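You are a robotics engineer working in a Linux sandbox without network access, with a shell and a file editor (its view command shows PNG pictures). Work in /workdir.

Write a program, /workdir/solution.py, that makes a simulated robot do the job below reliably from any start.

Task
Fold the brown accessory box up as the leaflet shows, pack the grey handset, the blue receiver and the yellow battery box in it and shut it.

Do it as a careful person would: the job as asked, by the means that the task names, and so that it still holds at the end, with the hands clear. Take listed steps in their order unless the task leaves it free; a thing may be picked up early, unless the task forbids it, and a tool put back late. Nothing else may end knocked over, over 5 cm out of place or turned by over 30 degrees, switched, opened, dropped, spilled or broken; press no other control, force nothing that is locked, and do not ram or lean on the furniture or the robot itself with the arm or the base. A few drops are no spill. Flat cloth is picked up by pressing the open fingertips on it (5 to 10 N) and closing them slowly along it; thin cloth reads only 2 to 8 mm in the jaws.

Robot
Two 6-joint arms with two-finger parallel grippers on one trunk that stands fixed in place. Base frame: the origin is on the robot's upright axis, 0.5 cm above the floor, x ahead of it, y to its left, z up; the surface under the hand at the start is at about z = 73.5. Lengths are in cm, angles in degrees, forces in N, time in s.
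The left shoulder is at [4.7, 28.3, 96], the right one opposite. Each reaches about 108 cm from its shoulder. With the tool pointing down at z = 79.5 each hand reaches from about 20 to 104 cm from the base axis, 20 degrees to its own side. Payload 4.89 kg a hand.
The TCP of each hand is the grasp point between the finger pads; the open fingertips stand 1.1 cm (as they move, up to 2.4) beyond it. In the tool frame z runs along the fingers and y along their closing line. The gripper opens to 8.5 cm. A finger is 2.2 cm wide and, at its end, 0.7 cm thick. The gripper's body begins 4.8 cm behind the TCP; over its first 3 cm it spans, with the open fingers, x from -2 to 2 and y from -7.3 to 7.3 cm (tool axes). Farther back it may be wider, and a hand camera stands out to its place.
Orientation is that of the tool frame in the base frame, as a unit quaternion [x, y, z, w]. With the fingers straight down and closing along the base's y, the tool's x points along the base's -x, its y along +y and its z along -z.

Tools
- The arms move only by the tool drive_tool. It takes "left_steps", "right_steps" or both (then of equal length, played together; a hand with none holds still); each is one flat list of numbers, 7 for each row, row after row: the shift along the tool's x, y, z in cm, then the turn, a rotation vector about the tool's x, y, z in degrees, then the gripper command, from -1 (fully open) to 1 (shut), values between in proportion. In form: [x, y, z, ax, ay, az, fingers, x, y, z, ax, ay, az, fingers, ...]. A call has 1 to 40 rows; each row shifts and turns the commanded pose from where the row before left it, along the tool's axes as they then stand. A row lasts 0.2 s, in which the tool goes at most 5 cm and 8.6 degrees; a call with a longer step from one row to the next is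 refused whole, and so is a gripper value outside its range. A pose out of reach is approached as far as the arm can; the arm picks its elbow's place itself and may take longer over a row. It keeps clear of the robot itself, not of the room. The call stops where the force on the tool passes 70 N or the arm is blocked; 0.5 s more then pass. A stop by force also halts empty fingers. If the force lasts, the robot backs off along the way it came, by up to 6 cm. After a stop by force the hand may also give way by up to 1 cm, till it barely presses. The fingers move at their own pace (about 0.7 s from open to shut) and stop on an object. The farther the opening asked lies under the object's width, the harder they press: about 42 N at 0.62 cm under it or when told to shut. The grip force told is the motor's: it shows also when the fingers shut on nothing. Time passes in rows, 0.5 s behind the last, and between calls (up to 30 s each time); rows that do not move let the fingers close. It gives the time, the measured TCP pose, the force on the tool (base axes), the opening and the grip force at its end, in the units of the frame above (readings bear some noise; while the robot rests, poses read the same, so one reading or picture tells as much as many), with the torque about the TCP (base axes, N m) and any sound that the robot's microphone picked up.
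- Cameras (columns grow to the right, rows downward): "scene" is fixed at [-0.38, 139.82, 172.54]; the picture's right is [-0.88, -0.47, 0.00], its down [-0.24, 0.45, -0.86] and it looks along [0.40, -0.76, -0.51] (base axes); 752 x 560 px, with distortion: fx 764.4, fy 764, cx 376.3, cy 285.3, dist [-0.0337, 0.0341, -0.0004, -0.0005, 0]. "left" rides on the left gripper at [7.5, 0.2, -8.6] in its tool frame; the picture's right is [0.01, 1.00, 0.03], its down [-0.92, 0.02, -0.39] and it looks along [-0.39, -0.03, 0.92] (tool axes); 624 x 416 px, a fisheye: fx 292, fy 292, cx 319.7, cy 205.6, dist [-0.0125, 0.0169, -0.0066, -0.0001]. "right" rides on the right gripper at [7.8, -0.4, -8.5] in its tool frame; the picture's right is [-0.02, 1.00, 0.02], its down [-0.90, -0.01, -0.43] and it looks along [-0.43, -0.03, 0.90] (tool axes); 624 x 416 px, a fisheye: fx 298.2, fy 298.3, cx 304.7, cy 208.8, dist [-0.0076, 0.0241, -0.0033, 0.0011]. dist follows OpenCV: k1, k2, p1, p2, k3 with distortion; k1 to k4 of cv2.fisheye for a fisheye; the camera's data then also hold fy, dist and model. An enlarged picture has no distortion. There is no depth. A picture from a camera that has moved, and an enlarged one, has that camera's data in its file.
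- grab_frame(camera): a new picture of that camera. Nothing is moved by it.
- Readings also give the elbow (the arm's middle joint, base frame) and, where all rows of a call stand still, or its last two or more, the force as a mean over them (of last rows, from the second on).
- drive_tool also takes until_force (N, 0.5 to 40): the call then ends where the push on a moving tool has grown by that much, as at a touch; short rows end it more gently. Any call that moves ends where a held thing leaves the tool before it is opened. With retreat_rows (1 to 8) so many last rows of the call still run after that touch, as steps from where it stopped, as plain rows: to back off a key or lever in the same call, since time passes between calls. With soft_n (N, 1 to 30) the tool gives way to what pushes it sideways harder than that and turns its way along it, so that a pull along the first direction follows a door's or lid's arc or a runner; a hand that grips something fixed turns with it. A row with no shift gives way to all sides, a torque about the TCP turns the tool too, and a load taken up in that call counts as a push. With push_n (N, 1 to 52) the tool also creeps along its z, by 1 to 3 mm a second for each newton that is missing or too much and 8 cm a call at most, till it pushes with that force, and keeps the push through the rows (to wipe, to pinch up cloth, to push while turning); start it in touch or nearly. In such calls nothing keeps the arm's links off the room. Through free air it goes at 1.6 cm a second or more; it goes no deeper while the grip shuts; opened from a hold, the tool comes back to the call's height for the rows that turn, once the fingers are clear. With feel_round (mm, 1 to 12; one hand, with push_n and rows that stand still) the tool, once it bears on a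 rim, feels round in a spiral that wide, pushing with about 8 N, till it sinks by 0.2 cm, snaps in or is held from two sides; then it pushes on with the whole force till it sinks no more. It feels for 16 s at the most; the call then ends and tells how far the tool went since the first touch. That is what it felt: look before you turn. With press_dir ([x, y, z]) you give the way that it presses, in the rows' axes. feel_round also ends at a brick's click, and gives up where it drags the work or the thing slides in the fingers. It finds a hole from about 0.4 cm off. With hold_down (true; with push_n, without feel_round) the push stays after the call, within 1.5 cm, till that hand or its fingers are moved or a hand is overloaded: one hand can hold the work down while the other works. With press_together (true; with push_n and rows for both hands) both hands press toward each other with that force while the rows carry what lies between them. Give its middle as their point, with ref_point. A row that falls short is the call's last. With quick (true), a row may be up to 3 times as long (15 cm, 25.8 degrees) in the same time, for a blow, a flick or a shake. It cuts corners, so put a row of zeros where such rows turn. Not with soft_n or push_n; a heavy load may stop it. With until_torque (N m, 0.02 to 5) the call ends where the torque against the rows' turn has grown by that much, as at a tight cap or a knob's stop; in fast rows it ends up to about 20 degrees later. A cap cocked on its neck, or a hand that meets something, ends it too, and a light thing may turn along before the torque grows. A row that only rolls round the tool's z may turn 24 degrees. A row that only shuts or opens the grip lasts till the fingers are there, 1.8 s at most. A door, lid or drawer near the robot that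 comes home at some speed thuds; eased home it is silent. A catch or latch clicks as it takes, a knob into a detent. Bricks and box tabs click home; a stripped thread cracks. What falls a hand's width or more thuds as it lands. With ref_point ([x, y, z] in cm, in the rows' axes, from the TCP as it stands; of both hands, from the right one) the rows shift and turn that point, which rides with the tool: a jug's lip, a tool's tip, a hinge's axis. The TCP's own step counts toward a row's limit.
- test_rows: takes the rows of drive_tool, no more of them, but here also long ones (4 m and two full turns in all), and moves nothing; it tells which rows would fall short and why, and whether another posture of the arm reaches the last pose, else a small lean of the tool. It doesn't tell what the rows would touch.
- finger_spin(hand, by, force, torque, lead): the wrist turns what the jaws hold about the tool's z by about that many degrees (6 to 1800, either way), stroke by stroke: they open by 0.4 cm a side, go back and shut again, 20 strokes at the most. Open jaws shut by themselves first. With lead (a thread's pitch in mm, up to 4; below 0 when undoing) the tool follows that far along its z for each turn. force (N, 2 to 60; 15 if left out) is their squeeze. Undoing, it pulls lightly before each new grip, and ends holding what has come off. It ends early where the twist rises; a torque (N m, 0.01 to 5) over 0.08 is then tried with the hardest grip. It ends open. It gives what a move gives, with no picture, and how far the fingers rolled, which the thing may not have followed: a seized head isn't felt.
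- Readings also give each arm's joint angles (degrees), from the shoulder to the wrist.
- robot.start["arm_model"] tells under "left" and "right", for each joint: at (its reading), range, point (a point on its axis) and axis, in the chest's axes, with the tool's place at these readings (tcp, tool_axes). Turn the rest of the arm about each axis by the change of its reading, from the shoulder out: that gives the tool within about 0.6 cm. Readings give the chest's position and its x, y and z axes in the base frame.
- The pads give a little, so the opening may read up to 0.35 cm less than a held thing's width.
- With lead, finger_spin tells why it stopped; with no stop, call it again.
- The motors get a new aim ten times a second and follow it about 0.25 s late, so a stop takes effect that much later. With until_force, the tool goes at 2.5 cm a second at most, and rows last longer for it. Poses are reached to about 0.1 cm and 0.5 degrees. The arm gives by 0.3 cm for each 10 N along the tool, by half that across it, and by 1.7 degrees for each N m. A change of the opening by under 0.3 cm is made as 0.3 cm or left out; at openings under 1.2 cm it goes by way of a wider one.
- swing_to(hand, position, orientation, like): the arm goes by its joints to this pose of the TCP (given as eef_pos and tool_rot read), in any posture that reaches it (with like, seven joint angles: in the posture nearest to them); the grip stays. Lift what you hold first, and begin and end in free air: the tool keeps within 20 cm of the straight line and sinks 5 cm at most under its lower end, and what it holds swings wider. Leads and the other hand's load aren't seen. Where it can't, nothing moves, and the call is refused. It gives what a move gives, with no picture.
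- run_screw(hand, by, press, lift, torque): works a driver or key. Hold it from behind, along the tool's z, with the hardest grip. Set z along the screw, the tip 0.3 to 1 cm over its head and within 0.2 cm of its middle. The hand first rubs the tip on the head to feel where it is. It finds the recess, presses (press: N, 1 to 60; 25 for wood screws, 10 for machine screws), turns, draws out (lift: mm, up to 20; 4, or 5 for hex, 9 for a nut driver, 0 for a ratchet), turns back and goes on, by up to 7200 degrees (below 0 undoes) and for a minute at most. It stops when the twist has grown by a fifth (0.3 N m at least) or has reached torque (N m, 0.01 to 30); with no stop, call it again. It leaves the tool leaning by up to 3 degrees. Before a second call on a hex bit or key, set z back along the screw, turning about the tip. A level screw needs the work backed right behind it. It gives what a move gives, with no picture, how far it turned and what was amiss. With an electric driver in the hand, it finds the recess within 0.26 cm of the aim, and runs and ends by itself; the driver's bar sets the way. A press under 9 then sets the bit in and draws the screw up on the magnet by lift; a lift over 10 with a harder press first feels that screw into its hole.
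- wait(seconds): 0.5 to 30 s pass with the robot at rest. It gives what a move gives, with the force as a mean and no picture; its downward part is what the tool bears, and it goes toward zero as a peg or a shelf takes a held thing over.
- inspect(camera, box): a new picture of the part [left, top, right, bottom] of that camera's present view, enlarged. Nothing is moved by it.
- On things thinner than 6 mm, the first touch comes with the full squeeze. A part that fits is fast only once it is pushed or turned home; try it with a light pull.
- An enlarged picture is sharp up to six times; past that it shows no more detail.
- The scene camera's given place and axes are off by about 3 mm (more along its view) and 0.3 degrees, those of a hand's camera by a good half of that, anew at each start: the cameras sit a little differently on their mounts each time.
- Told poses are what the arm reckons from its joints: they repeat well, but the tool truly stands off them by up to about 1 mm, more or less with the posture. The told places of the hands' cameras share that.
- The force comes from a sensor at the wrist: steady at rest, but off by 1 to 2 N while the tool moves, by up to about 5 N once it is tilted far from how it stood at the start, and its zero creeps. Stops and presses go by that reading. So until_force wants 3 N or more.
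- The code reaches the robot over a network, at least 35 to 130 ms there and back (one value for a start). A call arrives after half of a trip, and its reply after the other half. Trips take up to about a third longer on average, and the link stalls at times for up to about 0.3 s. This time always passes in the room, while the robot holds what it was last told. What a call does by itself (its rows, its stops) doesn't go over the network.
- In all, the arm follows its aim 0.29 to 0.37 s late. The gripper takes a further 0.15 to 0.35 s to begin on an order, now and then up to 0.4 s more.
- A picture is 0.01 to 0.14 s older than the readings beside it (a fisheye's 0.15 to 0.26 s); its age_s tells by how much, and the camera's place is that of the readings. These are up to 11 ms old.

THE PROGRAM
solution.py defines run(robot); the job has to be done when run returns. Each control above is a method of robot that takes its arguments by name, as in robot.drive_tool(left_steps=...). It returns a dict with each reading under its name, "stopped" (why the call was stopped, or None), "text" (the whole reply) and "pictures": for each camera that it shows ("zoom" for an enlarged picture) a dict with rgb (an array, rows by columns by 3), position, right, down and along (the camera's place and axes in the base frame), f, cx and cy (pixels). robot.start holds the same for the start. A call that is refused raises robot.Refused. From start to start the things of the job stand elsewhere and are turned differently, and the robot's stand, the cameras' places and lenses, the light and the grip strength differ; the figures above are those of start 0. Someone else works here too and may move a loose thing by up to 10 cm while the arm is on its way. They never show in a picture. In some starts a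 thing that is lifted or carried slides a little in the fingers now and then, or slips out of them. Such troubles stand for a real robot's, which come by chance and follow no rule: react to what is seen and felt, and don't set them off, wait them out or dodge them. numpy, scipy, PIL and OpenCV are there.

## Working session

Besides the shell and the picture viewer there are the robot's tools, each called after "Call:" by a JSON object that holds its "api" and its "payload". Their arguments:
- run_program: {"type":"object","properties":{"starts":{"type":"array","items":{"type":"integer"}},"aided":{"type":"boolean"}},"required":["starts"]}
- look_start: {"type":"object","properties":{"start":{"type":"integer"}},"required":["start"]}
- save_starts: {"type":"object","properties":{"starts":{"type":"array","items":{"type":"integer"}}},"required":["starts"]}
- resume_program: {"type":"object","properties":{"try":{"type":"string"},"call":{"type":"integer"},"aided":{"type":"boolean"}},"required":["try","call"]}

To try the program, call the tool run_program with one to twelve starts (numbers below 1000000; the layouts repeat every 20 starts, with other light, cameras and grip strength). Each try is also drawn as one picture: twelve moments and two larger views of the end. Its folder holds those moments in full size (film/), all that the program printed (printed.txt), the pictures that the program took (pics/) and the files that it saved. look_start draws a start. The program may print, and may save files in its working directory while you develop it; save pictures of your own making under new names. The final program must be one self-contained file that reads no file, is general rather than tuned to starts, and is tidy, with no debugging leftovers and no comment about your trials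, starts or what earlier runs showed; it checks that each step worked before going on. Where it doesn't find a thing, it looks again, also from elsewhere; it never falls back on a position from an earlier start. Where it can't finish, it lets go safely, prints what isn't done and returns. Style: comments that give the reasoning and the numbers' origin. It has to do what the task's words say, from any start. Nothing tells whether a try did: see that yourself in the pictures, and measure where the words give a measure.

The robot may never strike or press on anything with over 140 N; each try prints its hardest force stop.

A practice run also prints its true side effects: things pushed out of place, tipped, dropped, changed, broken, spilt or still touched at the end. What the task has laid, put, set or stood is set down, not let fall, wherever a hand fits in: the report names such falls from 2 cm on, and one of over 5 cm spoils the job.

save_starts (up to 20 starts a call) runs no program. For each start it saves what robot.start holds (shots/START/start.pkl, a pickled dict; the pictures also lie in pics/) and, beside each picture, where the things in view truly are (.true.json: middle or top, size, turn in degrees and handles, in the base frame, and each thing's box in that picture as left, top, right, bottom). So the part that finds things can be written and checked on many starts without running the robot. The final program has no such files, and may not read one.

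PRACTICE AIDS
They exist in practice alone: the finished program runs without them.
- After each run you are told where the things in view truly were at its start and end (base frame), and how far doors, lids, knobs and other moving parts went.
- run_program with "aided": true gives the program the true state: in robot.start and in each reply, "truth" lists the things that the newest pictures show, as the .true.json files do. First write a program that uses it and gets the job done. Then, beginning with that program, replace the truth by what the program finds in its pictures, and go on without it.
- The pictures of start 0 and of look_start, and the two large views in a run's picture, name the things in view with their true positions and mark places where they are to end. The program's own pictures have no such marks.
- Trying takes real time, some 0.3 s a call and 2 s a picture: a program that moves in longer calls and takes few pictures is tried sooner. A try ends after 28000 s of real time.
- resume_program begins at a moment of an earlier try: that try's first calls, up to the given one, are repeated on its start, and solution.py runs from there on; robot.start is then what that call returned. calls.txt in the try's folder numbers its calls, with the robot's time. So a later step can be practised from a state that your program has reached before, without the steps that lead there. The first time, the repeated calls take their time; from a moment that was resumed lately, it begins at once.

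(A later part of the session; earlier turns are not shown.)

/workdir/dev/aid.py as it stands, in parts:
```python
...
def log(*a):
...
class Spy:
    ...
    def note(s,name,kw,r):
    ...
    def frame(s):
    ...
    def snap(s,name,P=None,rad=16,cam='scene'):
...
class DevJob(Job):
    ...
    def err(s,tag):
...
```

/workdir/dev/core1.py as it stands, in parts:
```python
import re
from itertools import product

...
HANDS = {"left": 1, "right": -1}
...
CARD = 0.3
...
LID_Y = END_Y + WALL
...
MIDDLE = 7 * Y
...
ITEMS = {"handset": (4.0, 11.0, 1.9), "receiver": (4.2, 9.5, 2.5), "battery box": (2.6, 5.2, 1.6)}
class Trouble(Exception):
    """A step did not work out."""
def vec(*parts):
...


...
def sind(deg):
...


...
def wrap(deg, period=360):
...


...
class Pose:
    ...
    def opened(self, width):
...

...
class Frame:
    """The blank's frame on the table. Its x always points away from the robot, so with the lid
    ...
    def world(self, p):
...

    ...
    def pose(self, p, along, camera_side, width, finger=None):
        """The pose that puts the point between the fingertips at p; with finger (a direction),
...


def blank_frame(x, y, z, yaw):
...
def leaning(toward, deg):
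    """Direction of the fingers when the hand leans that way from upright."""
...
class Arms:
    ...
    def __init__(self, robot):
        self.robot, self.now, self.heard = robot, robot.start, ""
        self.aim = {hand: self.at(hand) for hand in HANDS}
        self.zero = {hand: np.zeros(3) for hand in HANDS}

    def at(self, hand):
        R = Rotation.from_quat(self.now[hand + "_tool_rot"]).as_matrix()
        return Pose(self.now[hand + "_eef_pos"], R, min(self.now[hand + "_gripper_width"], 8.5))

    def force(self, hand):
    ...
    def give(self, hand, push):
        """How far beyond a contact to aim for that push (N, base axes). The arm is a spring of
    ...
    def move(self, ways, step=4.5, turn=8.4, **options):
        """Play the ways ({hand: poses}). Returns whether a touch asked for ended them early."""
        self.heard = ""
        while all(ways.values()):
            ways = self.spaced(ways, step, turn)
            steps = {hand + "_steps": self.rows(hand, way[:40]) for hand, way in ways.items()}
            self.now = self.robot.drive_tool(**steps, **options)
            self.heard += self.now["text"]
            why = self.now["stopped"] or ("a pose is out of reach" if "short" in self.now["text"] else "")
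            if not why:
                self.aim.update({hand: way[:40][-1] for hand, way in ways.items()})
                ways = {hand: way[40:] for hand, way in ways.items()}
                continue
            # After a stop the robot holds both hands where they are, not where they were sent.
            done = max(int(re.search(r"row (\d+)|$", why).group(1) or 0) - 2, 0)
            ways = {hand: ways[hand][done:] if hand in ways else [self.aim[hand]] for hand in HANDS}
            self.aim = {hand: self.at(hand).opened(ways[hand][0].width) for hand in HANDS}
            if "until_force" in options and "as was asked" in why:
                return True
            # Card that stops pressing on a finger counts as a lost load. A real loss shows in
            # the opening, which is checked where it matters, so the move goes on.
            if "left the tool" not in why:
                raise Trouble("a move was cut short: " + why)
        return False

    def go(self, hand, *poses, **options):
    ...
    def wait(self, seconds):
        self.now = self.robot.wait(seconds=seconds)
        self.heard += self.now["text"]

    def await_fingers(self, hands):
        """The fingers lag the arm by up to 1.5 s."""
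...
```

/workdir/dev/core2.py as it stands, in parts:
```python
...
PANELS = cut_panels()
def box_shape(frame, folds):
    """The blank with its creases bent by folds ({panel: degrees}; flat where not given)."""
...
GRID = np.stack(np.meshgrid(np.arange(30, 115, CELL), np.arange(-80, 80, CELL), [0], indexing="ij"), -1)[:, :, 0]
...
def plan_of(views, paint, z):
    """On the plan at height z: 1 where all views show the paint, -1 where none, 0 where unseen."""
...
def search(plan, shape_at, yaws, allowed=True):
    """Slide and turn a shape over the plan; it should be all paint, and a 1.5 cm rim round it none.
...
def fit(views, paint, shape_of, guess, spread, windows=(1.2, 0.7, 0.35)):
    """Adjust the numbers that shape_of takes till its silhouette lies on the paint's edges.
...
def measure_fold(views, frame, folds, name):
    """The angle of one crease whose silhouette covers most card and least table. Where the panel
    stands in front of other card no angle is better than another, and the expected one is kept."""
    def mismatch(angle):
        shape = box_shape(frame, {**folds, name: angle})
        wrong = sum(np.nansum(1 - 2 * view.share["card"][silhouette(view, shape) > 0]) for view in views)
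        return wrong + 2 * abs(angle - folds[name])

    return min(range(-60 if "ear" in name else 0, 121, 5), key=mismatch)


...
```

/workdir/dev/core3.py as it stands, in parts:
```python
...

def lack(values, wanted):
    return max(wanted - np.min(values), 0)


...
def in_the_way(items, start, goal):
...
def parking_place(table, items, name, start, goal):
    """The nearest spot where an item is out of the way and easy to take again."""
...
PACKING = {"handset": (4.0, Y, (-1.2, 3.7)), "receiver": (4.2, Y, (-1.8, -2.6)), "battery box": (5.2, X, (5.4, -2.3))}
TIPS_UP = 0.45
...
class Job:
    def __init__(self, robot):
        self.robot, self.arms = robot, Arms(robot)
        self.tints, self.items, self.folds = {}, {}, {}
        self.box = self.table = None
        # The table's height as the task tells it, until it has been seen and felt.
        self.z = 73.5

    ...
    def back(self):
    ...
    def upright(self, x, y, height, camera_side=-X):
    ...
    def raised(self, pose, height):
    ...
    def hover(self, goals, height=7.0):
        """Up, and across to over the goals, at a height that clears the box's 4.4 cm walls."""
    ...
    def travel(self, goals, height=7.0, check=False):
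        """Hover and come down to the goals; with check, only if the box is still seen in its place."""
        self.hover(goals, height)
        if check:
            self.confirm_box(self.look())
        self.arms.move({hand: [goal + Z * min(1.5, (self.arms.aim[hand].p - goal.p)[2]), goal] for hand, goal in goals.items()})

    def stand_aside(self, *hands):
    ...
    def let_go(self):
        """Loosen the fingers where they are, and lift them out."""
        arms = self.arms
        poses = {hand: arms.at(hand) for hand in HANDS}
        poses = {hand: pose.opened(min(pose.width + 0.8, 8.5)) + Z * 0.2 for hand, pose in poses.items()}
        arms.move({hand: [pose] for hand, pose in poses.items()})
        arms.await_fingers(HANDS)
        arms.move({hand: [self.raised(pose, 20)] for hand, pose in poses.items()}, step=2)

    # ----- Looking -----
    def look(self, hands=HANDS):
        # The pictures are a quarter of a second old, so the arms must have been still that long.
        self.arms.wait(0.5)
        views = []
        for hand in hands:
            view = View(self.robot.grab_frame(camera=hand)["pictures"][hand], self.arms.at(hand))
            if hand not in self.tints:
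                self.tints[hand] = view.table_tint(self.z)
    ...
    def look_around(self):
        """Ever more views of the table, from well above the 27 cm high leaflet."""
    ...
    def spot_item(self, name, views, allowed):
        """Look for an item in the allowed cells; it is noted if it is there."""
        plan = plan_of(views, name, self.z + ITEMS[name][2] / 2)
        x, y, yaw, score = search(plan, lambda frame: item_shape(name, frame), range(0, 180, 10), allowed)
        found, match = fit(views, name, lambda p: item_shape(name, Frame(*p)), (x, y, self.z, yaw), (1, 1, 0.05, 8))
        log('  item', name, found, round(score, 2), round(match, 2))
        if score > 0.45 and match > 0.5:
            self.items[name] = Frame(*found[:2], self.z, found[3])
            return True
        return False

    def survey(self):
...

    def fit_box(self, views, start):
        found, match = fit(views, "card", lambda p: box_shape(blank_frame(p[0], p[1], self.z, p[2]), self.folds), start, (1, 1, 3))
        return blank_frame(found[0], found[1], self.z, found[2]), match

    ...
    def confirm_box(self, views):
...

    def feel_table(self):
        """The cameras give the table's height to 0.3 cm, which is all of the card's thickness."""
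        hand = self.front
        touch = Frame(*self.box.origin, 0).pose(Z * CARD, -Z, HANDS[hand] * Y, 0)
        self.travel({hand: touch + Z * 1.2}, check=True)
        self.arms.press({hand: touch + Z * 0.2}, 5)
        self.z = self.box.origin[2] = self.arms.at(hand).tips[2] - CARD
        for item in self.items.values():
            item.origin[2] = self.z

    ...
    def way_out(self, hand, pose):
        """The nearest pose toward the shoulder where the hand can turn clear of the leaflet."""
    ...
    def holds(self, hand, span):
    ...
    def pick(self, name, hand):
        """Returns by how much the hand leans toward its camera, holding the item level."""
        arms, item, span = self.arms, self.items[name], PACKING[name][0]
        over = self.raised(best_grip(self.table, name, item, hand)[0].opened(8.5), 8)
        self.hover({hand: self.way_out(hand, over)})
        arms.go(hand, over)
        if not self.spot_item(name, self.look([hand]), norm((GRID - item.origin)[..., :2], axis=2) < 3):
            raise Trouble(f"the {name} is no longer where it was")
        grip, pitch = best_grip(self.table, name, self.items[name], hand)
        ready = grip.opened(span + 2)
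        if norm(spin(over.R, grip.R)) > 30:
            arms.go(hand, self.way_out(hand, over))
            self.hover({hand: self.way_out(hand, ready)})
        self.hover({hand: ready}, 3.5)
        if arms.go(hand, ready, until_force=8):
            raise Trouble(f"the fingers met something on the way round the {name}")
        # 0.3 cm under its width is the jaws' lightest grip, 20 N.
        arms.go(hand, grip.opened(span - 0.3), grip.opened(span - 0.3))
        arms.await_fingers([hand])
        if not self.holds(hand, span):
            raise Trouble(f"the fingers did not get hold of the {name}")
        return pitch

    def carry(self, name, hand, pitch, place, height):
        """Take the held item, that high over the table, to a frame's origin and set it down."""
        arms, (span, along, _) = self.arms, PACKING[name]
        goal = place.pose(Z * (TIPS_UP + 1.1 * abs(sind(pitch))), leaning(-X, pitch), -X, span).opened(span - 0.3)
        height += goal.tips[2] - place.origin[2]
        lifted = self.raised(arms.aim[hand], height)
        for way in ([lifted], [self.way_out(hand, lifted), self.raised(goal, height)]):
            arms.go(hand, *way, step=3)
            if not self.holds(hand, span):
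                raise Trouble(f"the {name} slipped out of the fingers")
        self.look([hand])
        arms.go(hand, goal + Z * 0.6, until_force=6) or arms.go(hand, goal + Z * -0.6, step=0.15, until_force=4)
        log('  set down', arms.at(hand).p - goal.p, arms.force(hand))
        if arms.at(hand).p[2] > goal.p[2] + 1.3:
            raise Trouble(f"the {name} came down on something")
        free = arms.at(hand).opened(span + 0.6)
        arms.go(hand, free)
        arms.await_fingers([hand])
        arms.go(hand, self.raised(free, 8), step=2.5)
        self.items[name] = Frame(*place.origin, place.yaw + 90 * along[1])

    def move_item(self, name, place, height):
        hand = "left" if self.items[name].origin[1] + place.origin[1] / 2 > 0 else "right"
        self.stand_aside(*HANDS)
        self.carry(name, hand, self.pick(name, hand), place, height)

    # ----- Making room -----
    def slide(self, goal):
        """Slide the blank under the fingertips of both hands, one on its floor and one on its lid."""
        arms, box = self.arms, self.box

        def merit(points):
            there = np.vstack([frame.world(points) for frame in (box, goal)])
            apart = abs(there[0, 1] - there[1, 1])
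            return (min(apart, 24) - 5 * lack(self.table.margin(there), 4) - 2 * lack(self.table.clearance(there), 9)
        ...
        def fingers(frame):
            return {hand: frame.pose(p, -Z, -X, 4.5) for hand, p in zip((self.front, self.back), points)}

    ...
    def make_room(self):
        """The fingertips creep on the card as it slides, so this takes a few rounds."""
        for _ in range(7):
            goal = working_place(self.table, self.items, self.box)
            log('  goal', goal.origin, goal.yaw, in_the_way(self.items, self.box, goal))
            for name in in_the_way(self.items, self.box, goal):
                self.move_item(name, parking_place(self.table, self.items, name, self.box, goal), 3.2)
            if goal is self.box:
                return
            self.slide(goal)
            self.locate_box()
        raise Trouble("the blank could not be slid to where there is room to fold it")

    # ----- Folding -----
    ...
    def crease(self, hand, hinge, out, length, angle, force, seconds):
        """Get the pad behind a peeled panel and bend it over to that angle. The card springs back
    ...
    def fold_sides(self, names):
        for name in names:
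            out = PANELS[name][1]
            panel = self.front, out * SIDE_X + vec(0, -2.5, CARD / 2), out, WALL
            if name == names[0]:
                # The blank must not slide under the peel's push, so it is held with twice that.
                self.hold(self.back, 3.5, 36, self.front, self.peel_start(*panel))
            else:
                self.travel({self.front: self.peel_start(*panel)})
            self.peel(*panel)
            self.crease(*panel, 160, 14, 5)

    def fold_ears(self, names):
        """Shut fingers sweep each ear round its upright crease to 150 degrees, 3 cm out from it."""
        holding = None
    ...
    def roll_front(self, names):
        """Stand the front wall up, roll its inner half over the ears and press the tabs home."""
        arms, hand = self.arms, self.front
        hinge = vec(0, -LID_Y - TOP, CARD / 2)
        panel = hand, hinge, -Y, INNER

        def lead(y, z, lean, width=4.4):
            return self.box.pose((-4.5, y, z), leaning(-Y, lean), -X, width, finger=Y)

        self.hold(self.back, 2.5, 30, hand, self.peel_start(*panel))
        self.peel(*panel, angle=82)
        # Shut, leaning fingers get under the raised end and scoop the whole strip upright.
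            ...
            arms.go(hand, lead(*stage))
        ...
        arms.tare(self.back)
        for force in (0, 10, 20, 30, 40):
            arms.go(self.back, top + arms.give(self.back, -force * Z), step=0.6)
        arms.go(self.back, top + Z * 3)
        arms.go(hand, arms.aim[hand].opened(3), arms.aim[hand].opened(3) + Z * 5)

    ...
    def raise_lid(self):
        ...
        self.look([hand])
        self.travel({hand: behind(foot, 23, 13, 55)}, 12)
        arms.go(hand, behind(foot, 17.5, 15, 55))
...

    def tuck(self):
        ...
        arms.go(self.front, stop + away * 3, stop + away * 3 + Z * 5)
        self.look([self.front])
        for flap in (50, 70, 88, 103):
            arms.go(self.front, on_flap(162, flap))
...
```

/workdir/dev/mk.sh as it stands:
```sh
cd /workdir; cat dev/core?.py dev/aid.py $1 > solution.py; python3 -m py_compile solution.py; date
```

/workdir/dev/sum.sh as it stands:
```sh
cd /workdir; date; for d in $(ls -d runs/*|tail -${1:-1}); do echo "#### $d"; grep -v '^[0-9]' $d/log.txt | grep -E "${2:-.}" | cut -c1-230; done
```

View /tmp/a.png

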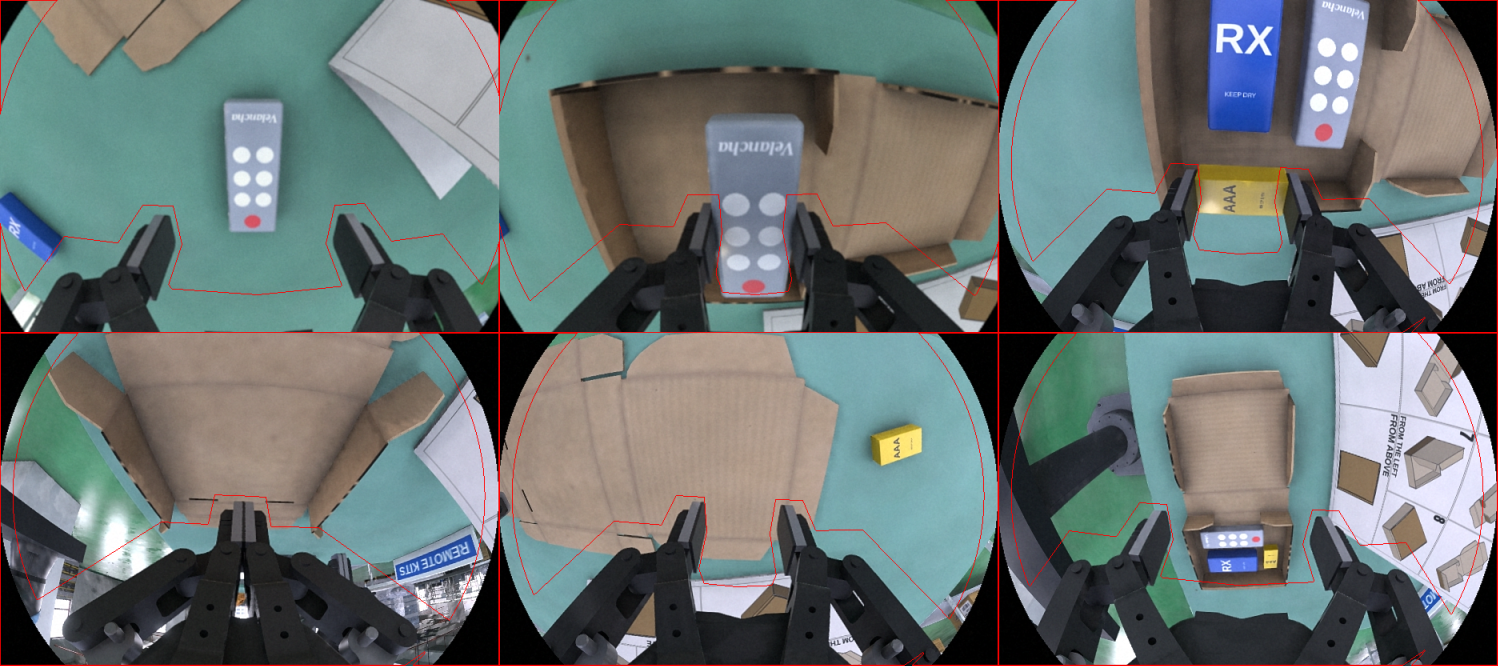

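```bash
cd /workdir && grep -E "slide|press" runs/031_start10/log.txt | sed -n 3,9p | cut -c1-200; python3 - <<'E'
s=open('dev/core2.py').read()
s=s.replace('-60 if "ear" in name else 0','-60 if name.endswith("ear") else 0')
open('dev/core2.py','w').write(s)

s=open('dev/core1.py').read()
s=s.replace('self.robot, self.now, self.heard = robot, robot.start, ""','self.robot, self.now, self.clicks = robot, robot.start, 0')
s=s.replace('        self.heard = ""\n','')
s=s.replace('''            self.now = self.robot.drive_tool(**steps, **options)
            self.heard += self.now["text"]
''','''            self.note(self.robot.drive_tool(**steps, **options))
''').replace('''        self.now = self.robot.wait(seconds=seconds)
        self.heard += self.now["text"]
''','''        self.note(self.robot.wait(seconds=seconds))
''').replace('''    def at(self, hand):''','''    def note(self, reply):
        self.now = reply
        self.clicks += str(reply.get("heard")).count("click")

    def at(self, hand):''')
open('dev/core1.py','w').write(s)

s=open('dev/core3.py').read()
s=s.replace("if score > 0.45 and match > 0.5:","if score > 0.55 and match > 0.25:")
a=s.index("    def fit_box("); b=s.index("    def feel_table")
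s=s[:a]+'''    def find_item(self, name):
        on_table = self.table.margins > 0
        if not any(self.spot_item(name, views, on_table) for views in self.look_around()):
            raise Trouble(f"the {name} is nowhere to be seen on the table")

    def fit_box(self, views, start):
        """The match, frame and folds of the best fit from a start (x, y, yaw). A raised lid swings
        far for a few degrees, so its creases are fitted too."""
        free = ("back", "lid", "flap") if self.folds.get("back") else ()

        def state(p):
            return blank_frame(p[0], p[1], self.z, p[2]), {**self.folds, **dict(zip(free, p[3:]))}

        found, match = fit(views, "card", lambda p: box_shape(*state(p)),
                           [*start] + [self.folds[name] for name in free], [1, 1, 3] + [8] * len(free))
        return match, *state(found)

    def places_to_try(self, views):
        x, y, yaw = *self.box.origin[:2], self.box.yaw
        yield x, y, yaw
        yield search(plan_of(views, "card", self.z), lambda frame: box_shape(frame, self.folds), yaw + np.arange(-45, 46, 3))[:3]
        for dx, dy in sorted(product(range(-10, 11, 2), repeat=2), key=norm)[1:90]:
            yield x + dx, y + dy, yaw

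    def look_at_box(self):
        """From over the blank's two ends. Once the lid is up the back hand looks from low behind
        instead, which shows the lid's height."""
        x, y, _ = self.box.world(MIDDLE)
        poses = {hand: self.upright(min(x, 68), y + 14 * side, 20, side * Y) for hand, side in HANDS.items()}
        if not self.folds.get("back"):
            self.hover(poses, 20)
        else:
            poses[self.back] = self.box.pose((0, 29, 10), leaning(Y, 40), Y, 8.5)
            self.travel(poses, 22)
        return self.look()

    def locate_box(self, *creases):
        """Measure where the box is, and how far these creases are bent. Returns the views."""
        for views in chain([self.look_at_box()], self.look_around()):
            best = (0,)
            for count, start in enumerate(self.places_to_try(views)):
                best = max(best, self.fit_box(views, start), key=lambda found: found[0])
                if best[0] > (0.65 if count else 0.9):
                    break
            if best[0] > 0.35:
                for name in creases:
                    self.folds[name] = measure_fold(views, best[1], self.folds, name)
                match, self.box, self.folds = self.fit_box(views, (*best[1].origin[:2], best[1].yaw))
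                log('  box match', round(best[0], 2), count, round(match, 2), [round(self.folds[name]) for name in creases])
                if match > 0.5:
                    return views
        raise Trouble("the box is not to be made out")

    def box_in_place(self, views):
        match, box, _ = self.fit_box(views, (*self.box.origin[:2], self.box.yaw))
        log('  confirm', box.origin - self.box.origin, round(box.yaw - self.box.yaw, 2), round(match, 2))
        return match > 0.4 and norm(box.origin - self.box.origin) < 0.7

'''+s[b:]
s=s.replace('''        if check:
            self.confirm_box(self.look())
''','''        if check and not self.box_in_place(self.look()):
            raise Trouble("the box is no longer where it was")
''')
a=s.index("    def carry("); b=s.index("    # ----- Making room")
s=s[:a]+'''    def carry(self, name, hand, *way):
        self.arms.go(hand, *way, step=3.5)
        if not self.holds(hand, PACKING[name][0]):
            raise Trouble(f"the {name} slipped out of the fingers")

    def lower(self, hand, goal):
        """Lower what the hand holds till it bears. Returns whether that was at the goal's height,
        give or take a slide in the fingers, rather than on top of something."""
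        if not self.arms.go(hand, goal + Z * 0.6, until_force=6):
            self.arms.go(hand, goal + Z * -0.6, step=0.15, until_force=4)
        log('  set down', self.arms.at(hand).p - goal.p, self.arms.force(hand))
        return self.arms.at(hand).p[2] < goal.p[2] + 1.3

    def move_item(self, name, place, into_box=False):
        """Take an item to a frame's origin, no higher than it must: 0.6 cm over the other items
        or the walls. If the place is not free after all, the item is put back."""
        arms, (span, along, _) = self.arms, PACKING[name]
        hand = "left" if self.items[name].origin[1] + place.origin[1] / 2 > 0 else "right"
        self.stand_aside(*HANDS)
        pitch = self.pick(name, hand)
        source, tips = arms.aim[hand], TIPS_UP + 1.1 * abs(sind(pitch))
        goal = place.pose(Z * tips, leaning(-X, pitch), -X, span).opened(source.width)
        lifted, over = (self.raised(pose, tips + (4.95 if into_box else 3.1)) for pose in (source, goal))
        self.carry(name, hand, lifted)
        self.carry(name, hand, self.way_out(hand, lifted), over)
        placed = (not into_box or self.box_in_place(self.look([hand]))) and self.lower(hand, goal)
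        if placed:
            self.items[name] = Frame(*place.origin, place.yaw + 90 * along[1])
        else:
            self.carry(name, hand, over, self.way_out(hand, lifted), lifted)
            self.lower(hand, source)
        free = arms.at(hand).opened(span + 0.6)
        arms.go(hand, free)
        arms.await_fingers([hand])
        arms.go(hand, self.raised(free, 6), self.raised(free, 12).opened(8.5), step=2.5)
        if not (placed and self.spot_item(name, self.look([hand]), near(place, 2))):
            raise Trouble(f"the {name} did not get to its place")

    def bring(self, name, place_now, into_box=False):
        for _ in range(5):
            if self.carefully(self.move_item, name, place_now(), into_box):
                return
            self.locate_box()
            self.find_item(name)
        raise Trouble(f"the {name} could not be moved")

'''+s[b:]
s=s.replace("norm((GRID - item.origin)[..., :2], axis=2) < 3):","near(item, 3)):")
s=s.replace('''def lack(''','''def near(frame, radius):
    return norm((GRID - frame.origin)[..., :2], axis=2) < radius


def lack(''')
s=s.replace("frame.pose(p, -Z, -X, 4.5) for","frame.pose(p, -Z, -X, 0) for")
a=s.index("            for name in in_the_way(self.items, self.box, goal):"); b=s.index("        raise Trouble(\"the blank could not be slid")
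s=s[:a]+'''            for name in in_the_way(self.items, self.box, goal):
                self.bring(name, lambda: parking_place(self.table, self.items, name, self.box, goal))
            if settled:
                self.place = goal
                return
            self.carefully(self.slide, goal)
            self.locate_box()
'''+s[b:]
s=s.replace("            log('  goal'","            settled = goal is self.box\n            log('  goal'")
s=s.replace("self.box = self.table = None","self.box = self.place = self.table = None")
s=s.replace('''    # ----- Looking -----''','''    def carefully(self, step, *arguments):
        """Returns whether the step ran through; if not, the hands are lifted clear for a new look."""
        try:
            step(*arguments)
            return True
        except Trouble as trouble:
            print("Looking again:", trouble)
            log('  AGAIN', trouble)
            self.let_go()
            return False

    # ----- Looking -----''')
s=s.replace('''        self.confirm_box(self.look())
        arms.move({self.front: [stop''','''        if not self.box_in_place(self.look([self.front])):
            raise Trouble("the box is no longer where it was")
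        arms.move({self.front: [stop''')
s=s.replace("        self.look([self.front])\n","").replace("        self.look([hand])\n        self.travel({hand: behind","        self.travel({hand: behind")
s=s.replace('''            self.crease(*panel, 160, 14, 5)
''','''            self.crease(*panel, 160, 14, 5)
            # Pressed down that far, a side splays its two ears.
            self.folds.update({ear: -35 for ear in PANELS if PANELS[ear][0] == name})
''')
s=s.replace('''        for force in (0, 10, 20, 30, 40):
            arms.go(self.back, top + arms.give(self.back, -force * Z), step=0.6)
''','''        for force in (10, 20, 30, 40, 48):
            arms.go(self.back, top + arms.give(self.back, -force * Z), step=0.6)
            if force >= 30 and arms.clicks >= clicks + 2:
                break
''').replace('''        arms, hand = self.arms, self.front
        hinge = vec(0, -LID_Y''','''        arms, hand, clicks = self.arms, self.front, self.arms.clicks
        hinge = vec(0, -LID_Y''')
s+='''
    # ----- The job -----
    def get_ready(self):
        self.survey()
        for _ in range(3):
            self.locate_box()
            if self.carefully(self.feel_table):
                return self.make_room()
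        raise Trouble("the table's height could not be felt")

    def fold(self, step, wanted, slack):
        """Do a folding step, and again for the creases that are then seen to be short of their angle."""
        left = list(wanted)
        for _ in range(4):
            if norm(self.box.origin - self.place.origin) > 2.5:
                self.make_room()
            if self.carefully(step, left):
                self.folds.update(wanted)
            self.folds = {**dict.fromkeys(wanted, 0), **self.folds}
            self.locate_box(*wanted)
            left = [name for name in wanted if self.folds[name] < wanted[name] - slack]
            if not left:
                return
        raise Trouble("these would not stay folded: " + ", ".join(left))

    def pack(self, name):
        self.bring(name, lambda: Frame(*self.box.world((*PACKING[name][2], CARD)), wrap(self.box.yaw, 180)), True)

    def shut(self):
        self.locate_box()
        for _ in range(6):
            if self.folds.get("back", 0) + self.folds.get("lid", 0) < 40:
                if self.carefully(self.raise_lid):
                    self.folds.update(back=45, lid=15)
            elif self.carefully(self.tuck):
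                self.folds.update(back=87, lid=92, flap=88)
            self.folds = {"back": 0, "lid": 0, **self.folds}
            self.locate_box("back", "lid")
            if self.folds["back"] + self.folds["lid"] > 176:
                return
        raise Trouble("the lid would not stay shut")

    def steps(self):
        """In the leaflet's order."""
        ears = [f"{side} {end} ear" for end in ("front", "back") for side in ("far", "near")]
        return [("making room", self.get_ready),
                ("the sides", self.fold, self.fold_sides, {"near side": 90, "far side": 90}, 12),
                ("the ears", self.fold, self.fold_ears, dict.fromkeys(ears, 85), 30),
                ("the front wall", self.fold, self.roll_front, {"front": 90, "top": 90, "inner": 90}, 12),
                ("the lid's wings", self.fold, self.fold_lid_edges, {"far wing": 90, "near wing": 90}, 7),
                ("the lid's flap", self.fold, self.fold_lid_edges, {"flap": 45}, 22),
                *[("packing the " + name, self.pack, name) for name in ITEMS],
                ("shutting the box", self.shut)]
'''
open('dev/core3.py','w').write(s)
s=open('dev/core1.py').read().replace("import product","import chain, product"); open('dev/core1.py','w').write(s)
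E
cat > dev/m3.py <<'E'
def run(robot):
    job=DevJob(robot)
    try:
        for what,f,*a in job.steps(): log('--',what); f(*a)
        job.stand_aside(*HANDS); job.arms.wait(10); job.spy.snap('end'); job.err('END')
    except Exception as e:
        log('TROUBLE',job.spy.n,e,'' if isinstance(e,Trouble) else traceback.format_exc()); job.spy.snap('trouble')
E
sh dev/mk.sh dev/m3.py
```

```text
41 slide 60s lF[0.6 1.5 2.6] w4.57 rF[-1.6 1.0 3.5] w4.46 box[59.1, 5.3, 74.3] y0 t0 stopped in row 4 (right hand): the held thing left the tool; the commanded pose is now the measured one
42 slide 63s lF[-0.1 4.5 9.7] w4.43 rF[-1.7 4.6 8.3] w4.64 box[62.0, -0.6, 74.3] y6 t0
53 press 78s lF[1.1 -0.8 7.4] w4.57 rF[0.0 0.1 8.4] w4.54 
54 slide 80s lF[-0.3 4.8 10.2] w4.72 rF[-0.4 3.6 6.9] w4.61 box[62.8, -2.7, 74.3] y8 t0
65 press 94s lF[-1.1 -2.0 38.7] w0.0 
66 press 95s rF[-0.8 1.1 4.3] w8.53 
76 press 116s rF[-1.0 1.6 3.1] w8.53 
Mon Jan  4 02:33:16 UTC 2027
```

Call:
{"api": "run_program", "payload": {"starts": [6,9,16,23], "aided": true}}

```text
start 6: the program ran to its end; ended at 605 s after 362 calls; force stops 0; side effects: none; picture: runs/032_start6/film.png
truly, at the start (base frame, cm): brown accessory box middle [71.5, 4.2, 74.7], turned 42.0 degrees; grey handset middle [96.8, -19.0, 75.5], turned 47.0 degrees; brown accessory box inside top [71.4, 4.3, 74.8], turned 42.0 degrees; blue receiver middle [82.5, -24.3, 75.8], turned -151.0 degrees; yellow battery box middle [88.6, 51.3, 75.3], turned -45.0 degrees; brown accessory box right lid wing middle [65.1, 25.7, 74.7], turned to 0.0 degrees (shut 90.0, open 0.0); brown accessory box right back ear middle [72.6, 18.9, 74.7], turned to 0.0 degrees (shut 90.0, open 0.0); brown accessory box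 lid middle [58.1, 18.9, 74.7], turned to -0.0 degrees (shut 90.0, open 0.0); brown accessory box left side middle [63.6, -3.0, 74.7], turned to 0.0 degrees (shut 90.0, open 0.0); brown accessory box left front ear middle [70.6, -10.7, 74.7], turned to 0.0 degrees (shut 90.0, open 0.0); brown accessory box back wall middle [64.6, 11.8, 74.7], turned to -0.0 degrees (shut 90.0, open 0.0); brown accessory box lid flap middle [51.9, 25.8, 74.7], turned to 0.0 degrees (shut 90.0, open 0.0); brown accessory box left back ear middle [56.8, 4.5, 74.7], turned to 0.0 degrees (shut 90.0, open 0.0); brown accessory box right side middle [79.4, 11.4, 74.7], turned to 0.0 degrees (shut 90.0, open 0.0); brown accessory box left lid wing middle [50.7, 12.6, 74.7], turned to 0.0 degrees (shut 90.0, open 0.0); brown accessory box front wall middle [78.4, -3.4, 74.7], turned to -0.0 degrees (shut 90.0, open 0.0)
truly, at the end (base frame, cm): brown accessory box middle [70.0, -4.9, 74.7], turned -1.0 degrees; brown accessory box left front ear middle [63.8, -12.7, 76.8], turned to 89.5 degrees (shut 90.0, open 0.0); brown accessory box wall top middle [70.0, -12.8, 78.8], turned to 81.8 degrees (shut 90.0, open 0.0); brown accessory box front wall middle [70.0, -13.1, 76.7], turned to 89.3 degrees (shut 90.0, open 0.0); brown accessory box lid flap middle [70.0, -12.1, 77.5], turned to 90.3 degrees (shut 90.0, open 0.0); brown accessory box inner wall middle [70.0, -12.4, 76.8], turned to 97.1 degrees (shut 90.0, open 0.0); brown accessory box right front ear middle [76.1, -12.8, 76.8], turned to 89.5 degrees (shut 90.0, open 0.0); brown accessory box left lid wing middle [61.8, -4.6, 77.4], turned to 89.6 degrees (shut 90.0, open 0.0); brown accessory box left side middle [61.4, -4.9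, 76.7], turned to 88.8 degrees (shut 90.0, open 0.0); brown accessory box lid middle [70.1, -4.4, 78.9], turned to 89.4 degrees (shut 90.0, open 0.0); brown accessory box left back ear middle [63.8, 3.0, 76.7], turned to 89.5 degrees (shut 90.0, open 0.0); brown accessory box back wall middle [70.1, 3.2, 76.7], turned to 89.3 degrees (shut 90.0, open 0.0); brown accessory box right lid wing middle [78.2, -4.8, 77.4], turned to 91.2 degrees (shut 90.0, open 0.0); brown accessory box right side middle [78.7, -5.0, 76.7], turned to 88.8 degrees (shut 90.0, open 0.0); brown accessory box right back ear middle [76.5, 2.8, 76.7], turned to 89.5 degrees (shut 90.0, open 0.0)
truly, parts that move: brown accessory box right lid wing turns from 90 (shut) to 0 (open) degrees: 0 at the start, 0 to 156.6 on the way, 91.2 at the end; brown accessory box right back ear turns from 90 (shut) to 0 (open) degrees: 0 at the start, -55.9 to 150.3 on the way, 89.5 at the end; brown accessory box lid turns from 90 (shut) to 0 (open) degrees: -0 at the start, -0.2 to 89.4 on the way, 89.4 at the end; brown accessory box left side turns from 90 (shut) to 0 (open) degrees: 0 at the start, 0 to 157.9 on the way, 88.8 at the end; brown accessory box left front ear turns from 90 (shut) to 0 (open) degrees: 0 at the start, -69.7 to 145.1 on the way, 89.5 at the end; brown accessory box back wall turns from 90 (shut) to 0 (open) degrees: -0 at the start, -0.5 to 90.6 on the way, 89.3 at the end; brown accessory box lid flap turns from 90 (shut) to 0 (open) degrees: 0 at the start, 0 to 106.5 on the way, 90.3 at the end; brown accessory box left back ear turns from 90 (shut) to 0 (open) degrees: 0 at the start, -69.7 to 150.5 on the way, 89.5 at the end

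start 9: the program ran to its end; ended at 218 s after 153 calls; force stops 0; side effects: none; picture: runs/032_start9/film.png
truly, at the start (base frame, cm): brown accessory box middle [70.5, -13.0, 73.6], turned 123.0 degrees; grey handset middle [75.7, -40.9, 74.4], turned 17.0 degrees; brown accessory box inside top [70.4, -13.1, 73.7], turned 123.0 degrees; blue receiver middle [59.2, -40.1, 74.7], turned 90.0 degrees; yellow battery box middle [66.9, 7.8, 74.2], turned -5.0 degrees; brown accessory box lid flap middle [46.1, -29.0, 73.6], turned to 0.0 degrees (shut 90.0, open 0.0); brown accessory box left lid wing middle [59.0, -32.2, 73.6], turned to 0.0 degrees (shut 90.0, open 0.0); brown accessory box lid middle [53.9, -23.9, 73.6], turned to 0.0 degrees (shut 90.0, open 0.0); brown accessory box right lid wing middle [48.3, -15.9, 73.6], turned to 0.0 degrees (shut 90.0, open 0.0); brown accessory box left back ear middle [67.9, -27.5, 73.6], turned to 0.0 degrees (shut 90.0, open 0.0); brown accessory box right side middle [64.7, -4.0, 73.6], turned to 0.0 degrees (shut 90.0, open 0.0); brown accessory box back wall middle [62.0, -18.6, 73.6], turned to -0.0 degrees (shut 90.0, open 0.0); brown accessory box right front ear middle [73.4, 1.7, 73.6], turned to -0.0 degrees (shut 90.0, open 0.0); brown accessory box right back ear middle [56.2, -9.6, 73.6], turned to 0.0 degrees (shut 90.0, open 0.0)
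truly, at the end (base frame, cm): brown accessory box middle [65.9, 3.8, 73.6], turned 172.0 degrees; grey handset middle [75.7, -40.9, 74.4], turned 17.0 degrees; brown accessory box inside top [65.9, 3.6, 73.7], turned 172.0 degrees; blue receiver middle [49.0, -46.4, 74.7], turned 90.0 degrees; yellow battery box middle [72.8, 30.4, 74.2], turned 0.0 degrees; brown accessory box lid middle [63.0, -16.0, 73.6], turned to 0.0 degrees (shut 90.0, open 0.0); brown accessory box front wall middle [67.4, 13.9, 73.6], turned to 0.0 degrees (shut 90.0, open 0.0); brown accessory box wall top middle [67.7, 16.2, 73.6], turned to 0.0 degrees (shut 90.0, open 0.0); brown accessory box right front ear middle [56.8, 15.6, 73.6], turned to 0.2 degrees (shut 90.0, open 0.0); brown accessory box lid flap middle [61.7, -25.1, 73.6], turned to 0.1 degrees (shut 90.0, open 0.0); brown accessory box inner wall middle [68.0, 18.6, 73.6], turned to 0.0 degrees (shut 90.0, open 0.0); brown accessory box right side middle [55.3, 5.3, 73.6], turned to 0.0 degrees (shut 90.0, open 0.0); brown accessory box left lid wing middle [72.6, -17.6, 73.6], turned to 0.1 degrees (shut 90.0, open 0.0); brown accessory box right lid wing middle [53.3, -14.8, 73.6], turned to 0.2 degrees (shut 90.0, open 0.0); brown accessory box back wall middle [64.4, -6.4, 73.6], turned to -0.0 degrees (shut 90.0, open 0.0); brown accessory box left back ear middle [75.0, -7.8, 73.6], turned to 0.1 degrees (shut 90.0, open 0.0)
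truly, parts that move: brown accessory box lid flap turns from 90 (shut) to 0 (open) degrees: 0 at the start, 0 to 0.1 on the way, 0.1 at the end; brown accessory box left lid wing turns from 90 (shut) to 0 (open) degrees: 0 at the start, 0 to 0.1 on the way, 0.1 at the end; brown accessory box lid turns from 90 (shut) to 0 (open) degrees: 0 at the start, 0 to 0 on the way, 0 at the end; brown accessory box right lid wing turns from 90 (shut) to 0 (open) degrees: 0 at the start, 0 to 0.2 on the way, 0.2 at the end; brown accessory box left back ear turns from 90 (shut) to 0 (open) degrees: 0 at the start, 0 to 0.1 on the way, 0.1 at the end; brown accessory box right side turns from 90 (shut) to 0 (open) degrees: 0 at the start, 0 to 0 on the way, 0 at the end; brown accessory box back wall turns from 90 (shut) to 0 (open) degrees: -0 at the start, -0 to -0 on the way, -0 at the end; brown accessory box right front ear turns from 90 (shut) to 0 (open) degrees: -0 at the start, -0 to 0.2 on the way, 0.2 at the end
Looking again: the fingers did not get hold of the receiver

start 16: the program ran to its end; ended at 530 s after 323 calls; force stops 0; side effects: none; picture: runs/032_start16/film.png
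truly, at the start (base frame, cm): brown accessory box middle [71.5, -0.8, 74.3], turned 5.0 degrees; grey handset middle [63.9, -38.7, 75.1], turned 21.0 degrees; brown accessory box inside top [71.5, -0.7, 74.4], turned 5.0 degrees; blue receiver middle [94.3, -16.7, 75.4], turned 12.0 degrees; yellow battery box middle [73.5, 48.4, 74.9], turned -19.0 degrees; brown accessory box left front ear middle [61.7, -12.1, 74.3], turned to -0.0 degrees (shut 90.0, open 0.0); brown accessory box inner wall middle [72.8, -15.7, 74.3], turned to 0.0 degrees (shut 90.0, open 0.0); brown accessory box wall top middle [72.6, -13.4, 74.3], turned to 0.0 degrees (shut 90.0, open 0.0); brown accessory box front wall middle [72.4, -11.0, 74.3], turned to -0.0 degrees (shut 90.0, open 0.0); brown accessory box left lid wing middle [60.1, 18.5, 74.3], turned to 0.0 degrees (shut 90.0, open 0.0); brown accessory box left back ear middle [60.0, 8.4, 74.3], turned to 0.0 degrees (shut 90.0, open 0.0); brown accessory box left side middle [60.8, -1.7, 74.3], turned to 0.0 degrees (shut 90.0, open 0.0); brown accessory box lid middle [69.8, 19.0, 74.3], turned to 0.0 degrees (shut 90.0, open 0.0); brown accessory box lid flap middle [69.1, 28.2, 74.3], turned to 0.0 degrees (shut 90.0, open 0.0); brown accessory box right front ear middle [83.0, -10.3, 74.3], turned to -0.0 degrees (shut 90.0, open 0.0); brown accessory box back wall middle [70.7, 9.4, 74.3], turned to -0.0 degrees (shut 90.0, open 0.0)
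truly, at the end (base frame, cm): brown accessory box middle [67.2, -3.9, 74.3], turned 0.0 degrees; grey handset middle [64.1, -38.5, 75.1], turned 23.0 degrees; brown accessory box inside top [67.2, -3.8, 74.4], turned 0.0 degrees; blue receiver middle [94.3, -16.7, 75.4], turned 12.0 degrees; yellow battery box middle [73.5, 48.4, 74.9], turned -19.0 degrees; brown accessory box lid flap middle [67.3, 24.7, 75.5], turned to 48.9 degrees (shut 90.0, open 0.0); brown accessory box right lid wing middle [75.5, 16.2, 75.8], turned to 91.7 degrees (shut 90.0, open 0.0); brown accessory box wall top middle [67.1, -11.8, 78.4], turned to 79.4 degrees (shut 90.0, open 0.0); brown accessory box right front ear middle [73.3, -11.8, 76.4], turned to 89.5 degrees (shut 90.0, open 0.0); brown accessory box lid middle [67.3, 16.0, 74.3], turned to 0.0 degrees (shut 90.0, open 0.0); brown accessory box front wall middle [67.1, -12.1, 76.3], turned to 89.4 degrees (shut 90.0, open 0.0); brown accessory box left lid wing middle [59.2, 16.3, 75.8], turned to 94.2 degrees (shut 90.0, open 0.0); brown accessory box inner wall middle [67.2, -11.4, 76.5], turned to 99.4 degrees (shut 90.0, open 0.0); brown accessory box left front ear middle [61.0, -11.7, 76.4], turned to 89.5 degrees (shut 90.0, open 0.0)
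truly, parts that move: brown accessory box left front ear turns from 90 (shut) to 0 (open) degrees: -0 at the start, -70.9 to 149.5 on the way, 89.5 at the end; brown accessory box inner wall turns from 90 (shut) to 0 (open) degrees: 0 at the start, 0 to 123 on the way, 99.4 at the end; brown accessory box wall top turns from 90 (shut) to 0 (open) degrees: 0 at the start, 0 to 81.1 on the way, 79.4 at the end; brown accessory box front wall turns from 90 (shut) to 0 (open) degrees: -0 at the start, -0.1 to 90.6 on the way, 89.4 at the end; brown accessory box left lid wing turns from 90 (shut) to 0 (open) degrees: 0 at the start, 0 to 161.2 on the way, 94.2 at the end; brown accessory box left back ear turns from 90 (shut) to 0 (open) degrees: 0 at the start, -70.9 to 149.1 on the way, 85.4 at the end; brown accessory box left side turns from 90 (shut) to 0 (open) degrees: 0 at the start, 0 to 158.2 on the way, 88.6 at the end; brown accessory box lid turns from 90 (shut) to 0 (open) degrees: 0 at the start, -0.1 to 0.1 on the way, 0 at the end
Looking again: the handset did not get to its place
Looking again: the handset did not get to its place
Looking again: the handset did not get to its place
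Looking again: the handset did not get to its place
Looking again: the handset did not get to its place

start 23: the program ran to its end; ended at 726 s after 464 calls; force stops 0; side effects: none; picture: runs/032_start23/film.png
truly, at the start (base frame, cm): brown accessory box middle [64.4, 6.5, 74.3], turned 32.0 degrees; grey handset middle [82.2, -5.7, 75.1], turned -64.0 degrees; brown accessory box inside top [64.3, 6.6, 74.5], turned 32.0 degrees; blue receiver middle [69.8, -26.4, 75.4], turned 116.0 degrees; yellow battery box middle [71.0, 48.9, 75.0], turned -80.0 degrees; brown accessory box right lid wing middle [61.8, 28.8, 74.3], turned to 0.0 degrees (shut 90.0, open 0.0); brown accessory box right back ear middle [68.0, 20.8, 74.3], turned to 0.0 degrees (shut 90.0, open 0.0); brown accessory box lid middle [53.7, 23.3, 74.3], turned to -0.0 degrees (shut 90.0, open 0.0); brown accessory box lid flap middle [48.7, 31.1, 74.3], turned to 0.0 degrees (shut 90.0, open 0.0); brown accessory box inner wall middle [72.4, -6.1, 74.3], turned to 0.0 degrees (shut 90.0, open 0.0); brown accessory box left front ear middle [61.0, -8.0, 74.3], turned to 0.0 degrees (shut 90.0, open 0.0); brown accessory box back wall middle [58.9, 15.1, 74.3], turned to -0.0 degrees (shut 90.0, open 0.0); brown accessory box wall top middle [71.2, -4.2, 74.3], turned to -0.0 degrees (shut 90.0, open 0.0); brown accessory box right side middle [73.4, 12.2, 74.3], turned to 0.0 degrees (shut 90.0, open 0.0); brown accessory box front wall middle [69.9, -2.1, 74.3], turned to -0.0 degrees (shut 90.0, open 0.0); brown accessory box left lid wing middle [45.3, 18.3, 74.3], turned to 0.0 degrees (shut 90.0, open 0.0)
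truly, at the end (base frame, cm): brown accessory box middle [65.1, 0.8, 74.3], turned 2.0 degrees; brown accessory box inside top [65.0, 1.0, 74.5], turned 2.0 degrees; brown accessory box wall top middle [65.4, -7.0, 78.5], turned to 78.6 degrees (shut 90.0, open 0.0); brown accessory box lid flap middle [65.4, -6.2, 77.3], turned to 87.4 degrees (shut 90.0, open 0.0); brown accessory box lid middle [65.0, 1.6, 78.7], turned to 91.4 degrees (shut 90.0, open 0.0); brown accessory box inner wall middle [65.4, -6.6, 76.6], turned to 100.2 degrees (shut 90.0, open 0.0); brown accessory box front wall middle [65.4, -7.3, 76.4], turned to 89.4 degrees (shut 90.0, open 0.0); brown accessory box left front ear middle [59.3, -7.2, 76.4], turned to 89.5 degrees (shut 90.0, open 0.0); brown accessory box left lid wing middle [56.8, 0.9, 77.1], turned to 90.1 degrees (shut 90.0, open 0.0); brown accessory box left side middle [56.4, 0.5, 76.4], turned to 88.8 degrees (shut 90.0, open 0.0); brown accessory box right side middle [73.7, 1.2, 76.4], turned to 88.8 degrees (shut 90.0, open 0.0); brown accessory box back wall middle [64.7, 9.1, 76.4], turned to 86.7 degrees (shut 90.0, open 0.0); brown accessory box left back ear middle [58.4, 8.4, 76.4], turned to 89.2 degrees (shut 90.0, open 0.0); box leaflet middle [105.2, 18.0, 87.5], turned -88.0 degrees
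truly, parts that move: brown accessory box right lid wing turns from 90 (shut) to 0 (open) degrees: 0 at the start, 0 to 157.1 on the way, 91.2 at the end; brown accessory box right back ear turns from 90 (shut) to 0 (open) degrees: 0 at the start, -70.5 to 148.9 on the way, 89.2 at the end; brown accessory box lid turns from 90 (shut) to 0 (open) degrees: -0 at the start, -0.1 to 91.5 on the way, 91.4 at the end; brown accessory box lid flap turns from 90 (shut) to 0 (open) degrees: 0 at the start, 0 to 107.9 on the way, 87.4 at the end; brown accessory box inner wall turns from 90 (shut) to 0 (open) degrees: 0 at the start, 0 to 127.9 on the way, 100.2 at the end; brown accessory box left front ear turns from 90 (shut) to 0 (open) degrees: 0 at the start, -64.2 to 151.7 on the way, 89.5 at the end; brown accessory box back wall turns from 90 (shut) to 0 (open) degrees: -0 at the start, -0.2 to 90.6 on the way, 86.7 at the end; brown accessory box wall top turns from 90 (shut) to 0 (open) degrees: -0 at the start, -0 to 80.5 on the way, 78.6 at the end
```

```bash
cd /workdir && sh dev/sum.sh 4 'AGAIN|TROUBLE|END|Error|File|goal|felt'
```

```text
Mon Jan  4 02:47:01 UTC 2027
#### runs/032_start16
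  goal [66.5  -4.   74.16] -2 []
  goal [67.68 -3.61 74.16] 0.4120825597269203 []
  AGAIN the handset did not get to its place
  AGAIN the handset did not get to its place
  AGAIN the handset did not get to its place
  AGAIN the handset did not get to its place
  AGAIN the handset did not get to its place
TROUBLE 321 the handset could not be moved 
#### runs/032_start23
  goal [65.1   2.   74.24] 0 ['handset']
  goal [65.1   2.   74.24] 0 []
  goal [65.1   2.   74.24] 0 []
  goal [65.1   2.   74.24] 0 []
  goal [65.1   2.   74.24] 0 []
  goal [65.32  2.1  74.24] 3.192015266146864 []
TROUBLE 462 the lid would not stay shut 
#### runs/032_start6
  goal [70.7  -4.   74.62] -2 ['receiver']
  goal [70.7  -4.   74.62] -2 []
  goal [70.7  -4.   74.62] -2 []
  goal [70.7  -4.   74.62] -2 []
  goal [70.7  -4.   74.62] -2 []
  goal [70.7  -4.   74.62] -2 []
  goal [70.95 -3.96 74.62] -0.21869151335314474 []
== 362 604s END at [70.  -4.9] -1.0 err [ 0.14 -0.41  0.1 ] 0.5 LS89 RS89 LF90 RF90 LB90 RB90 FW89 WT82 IW97 BW89 LID89 LW90 RW91 FL90
#### runs/032_start9
  goal [63.    4.   73.56] 180 ['receiver', 'battery box']
  AGAIN the fingers did not get hold of the receiver
  goal [63.    4.   73.56] 180 []
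  goal [63.    4.   73.56] 180 []
  goal [63.    4.   73.56] 180 []
  goal [63.    4.   73.56] 180 []
  goal [63.    4.   73.56] 180 []
  goal [63.    4.   73.56] 180 []
TROUBLE 151 the blank could not be slid to where there is room to fold it 
```

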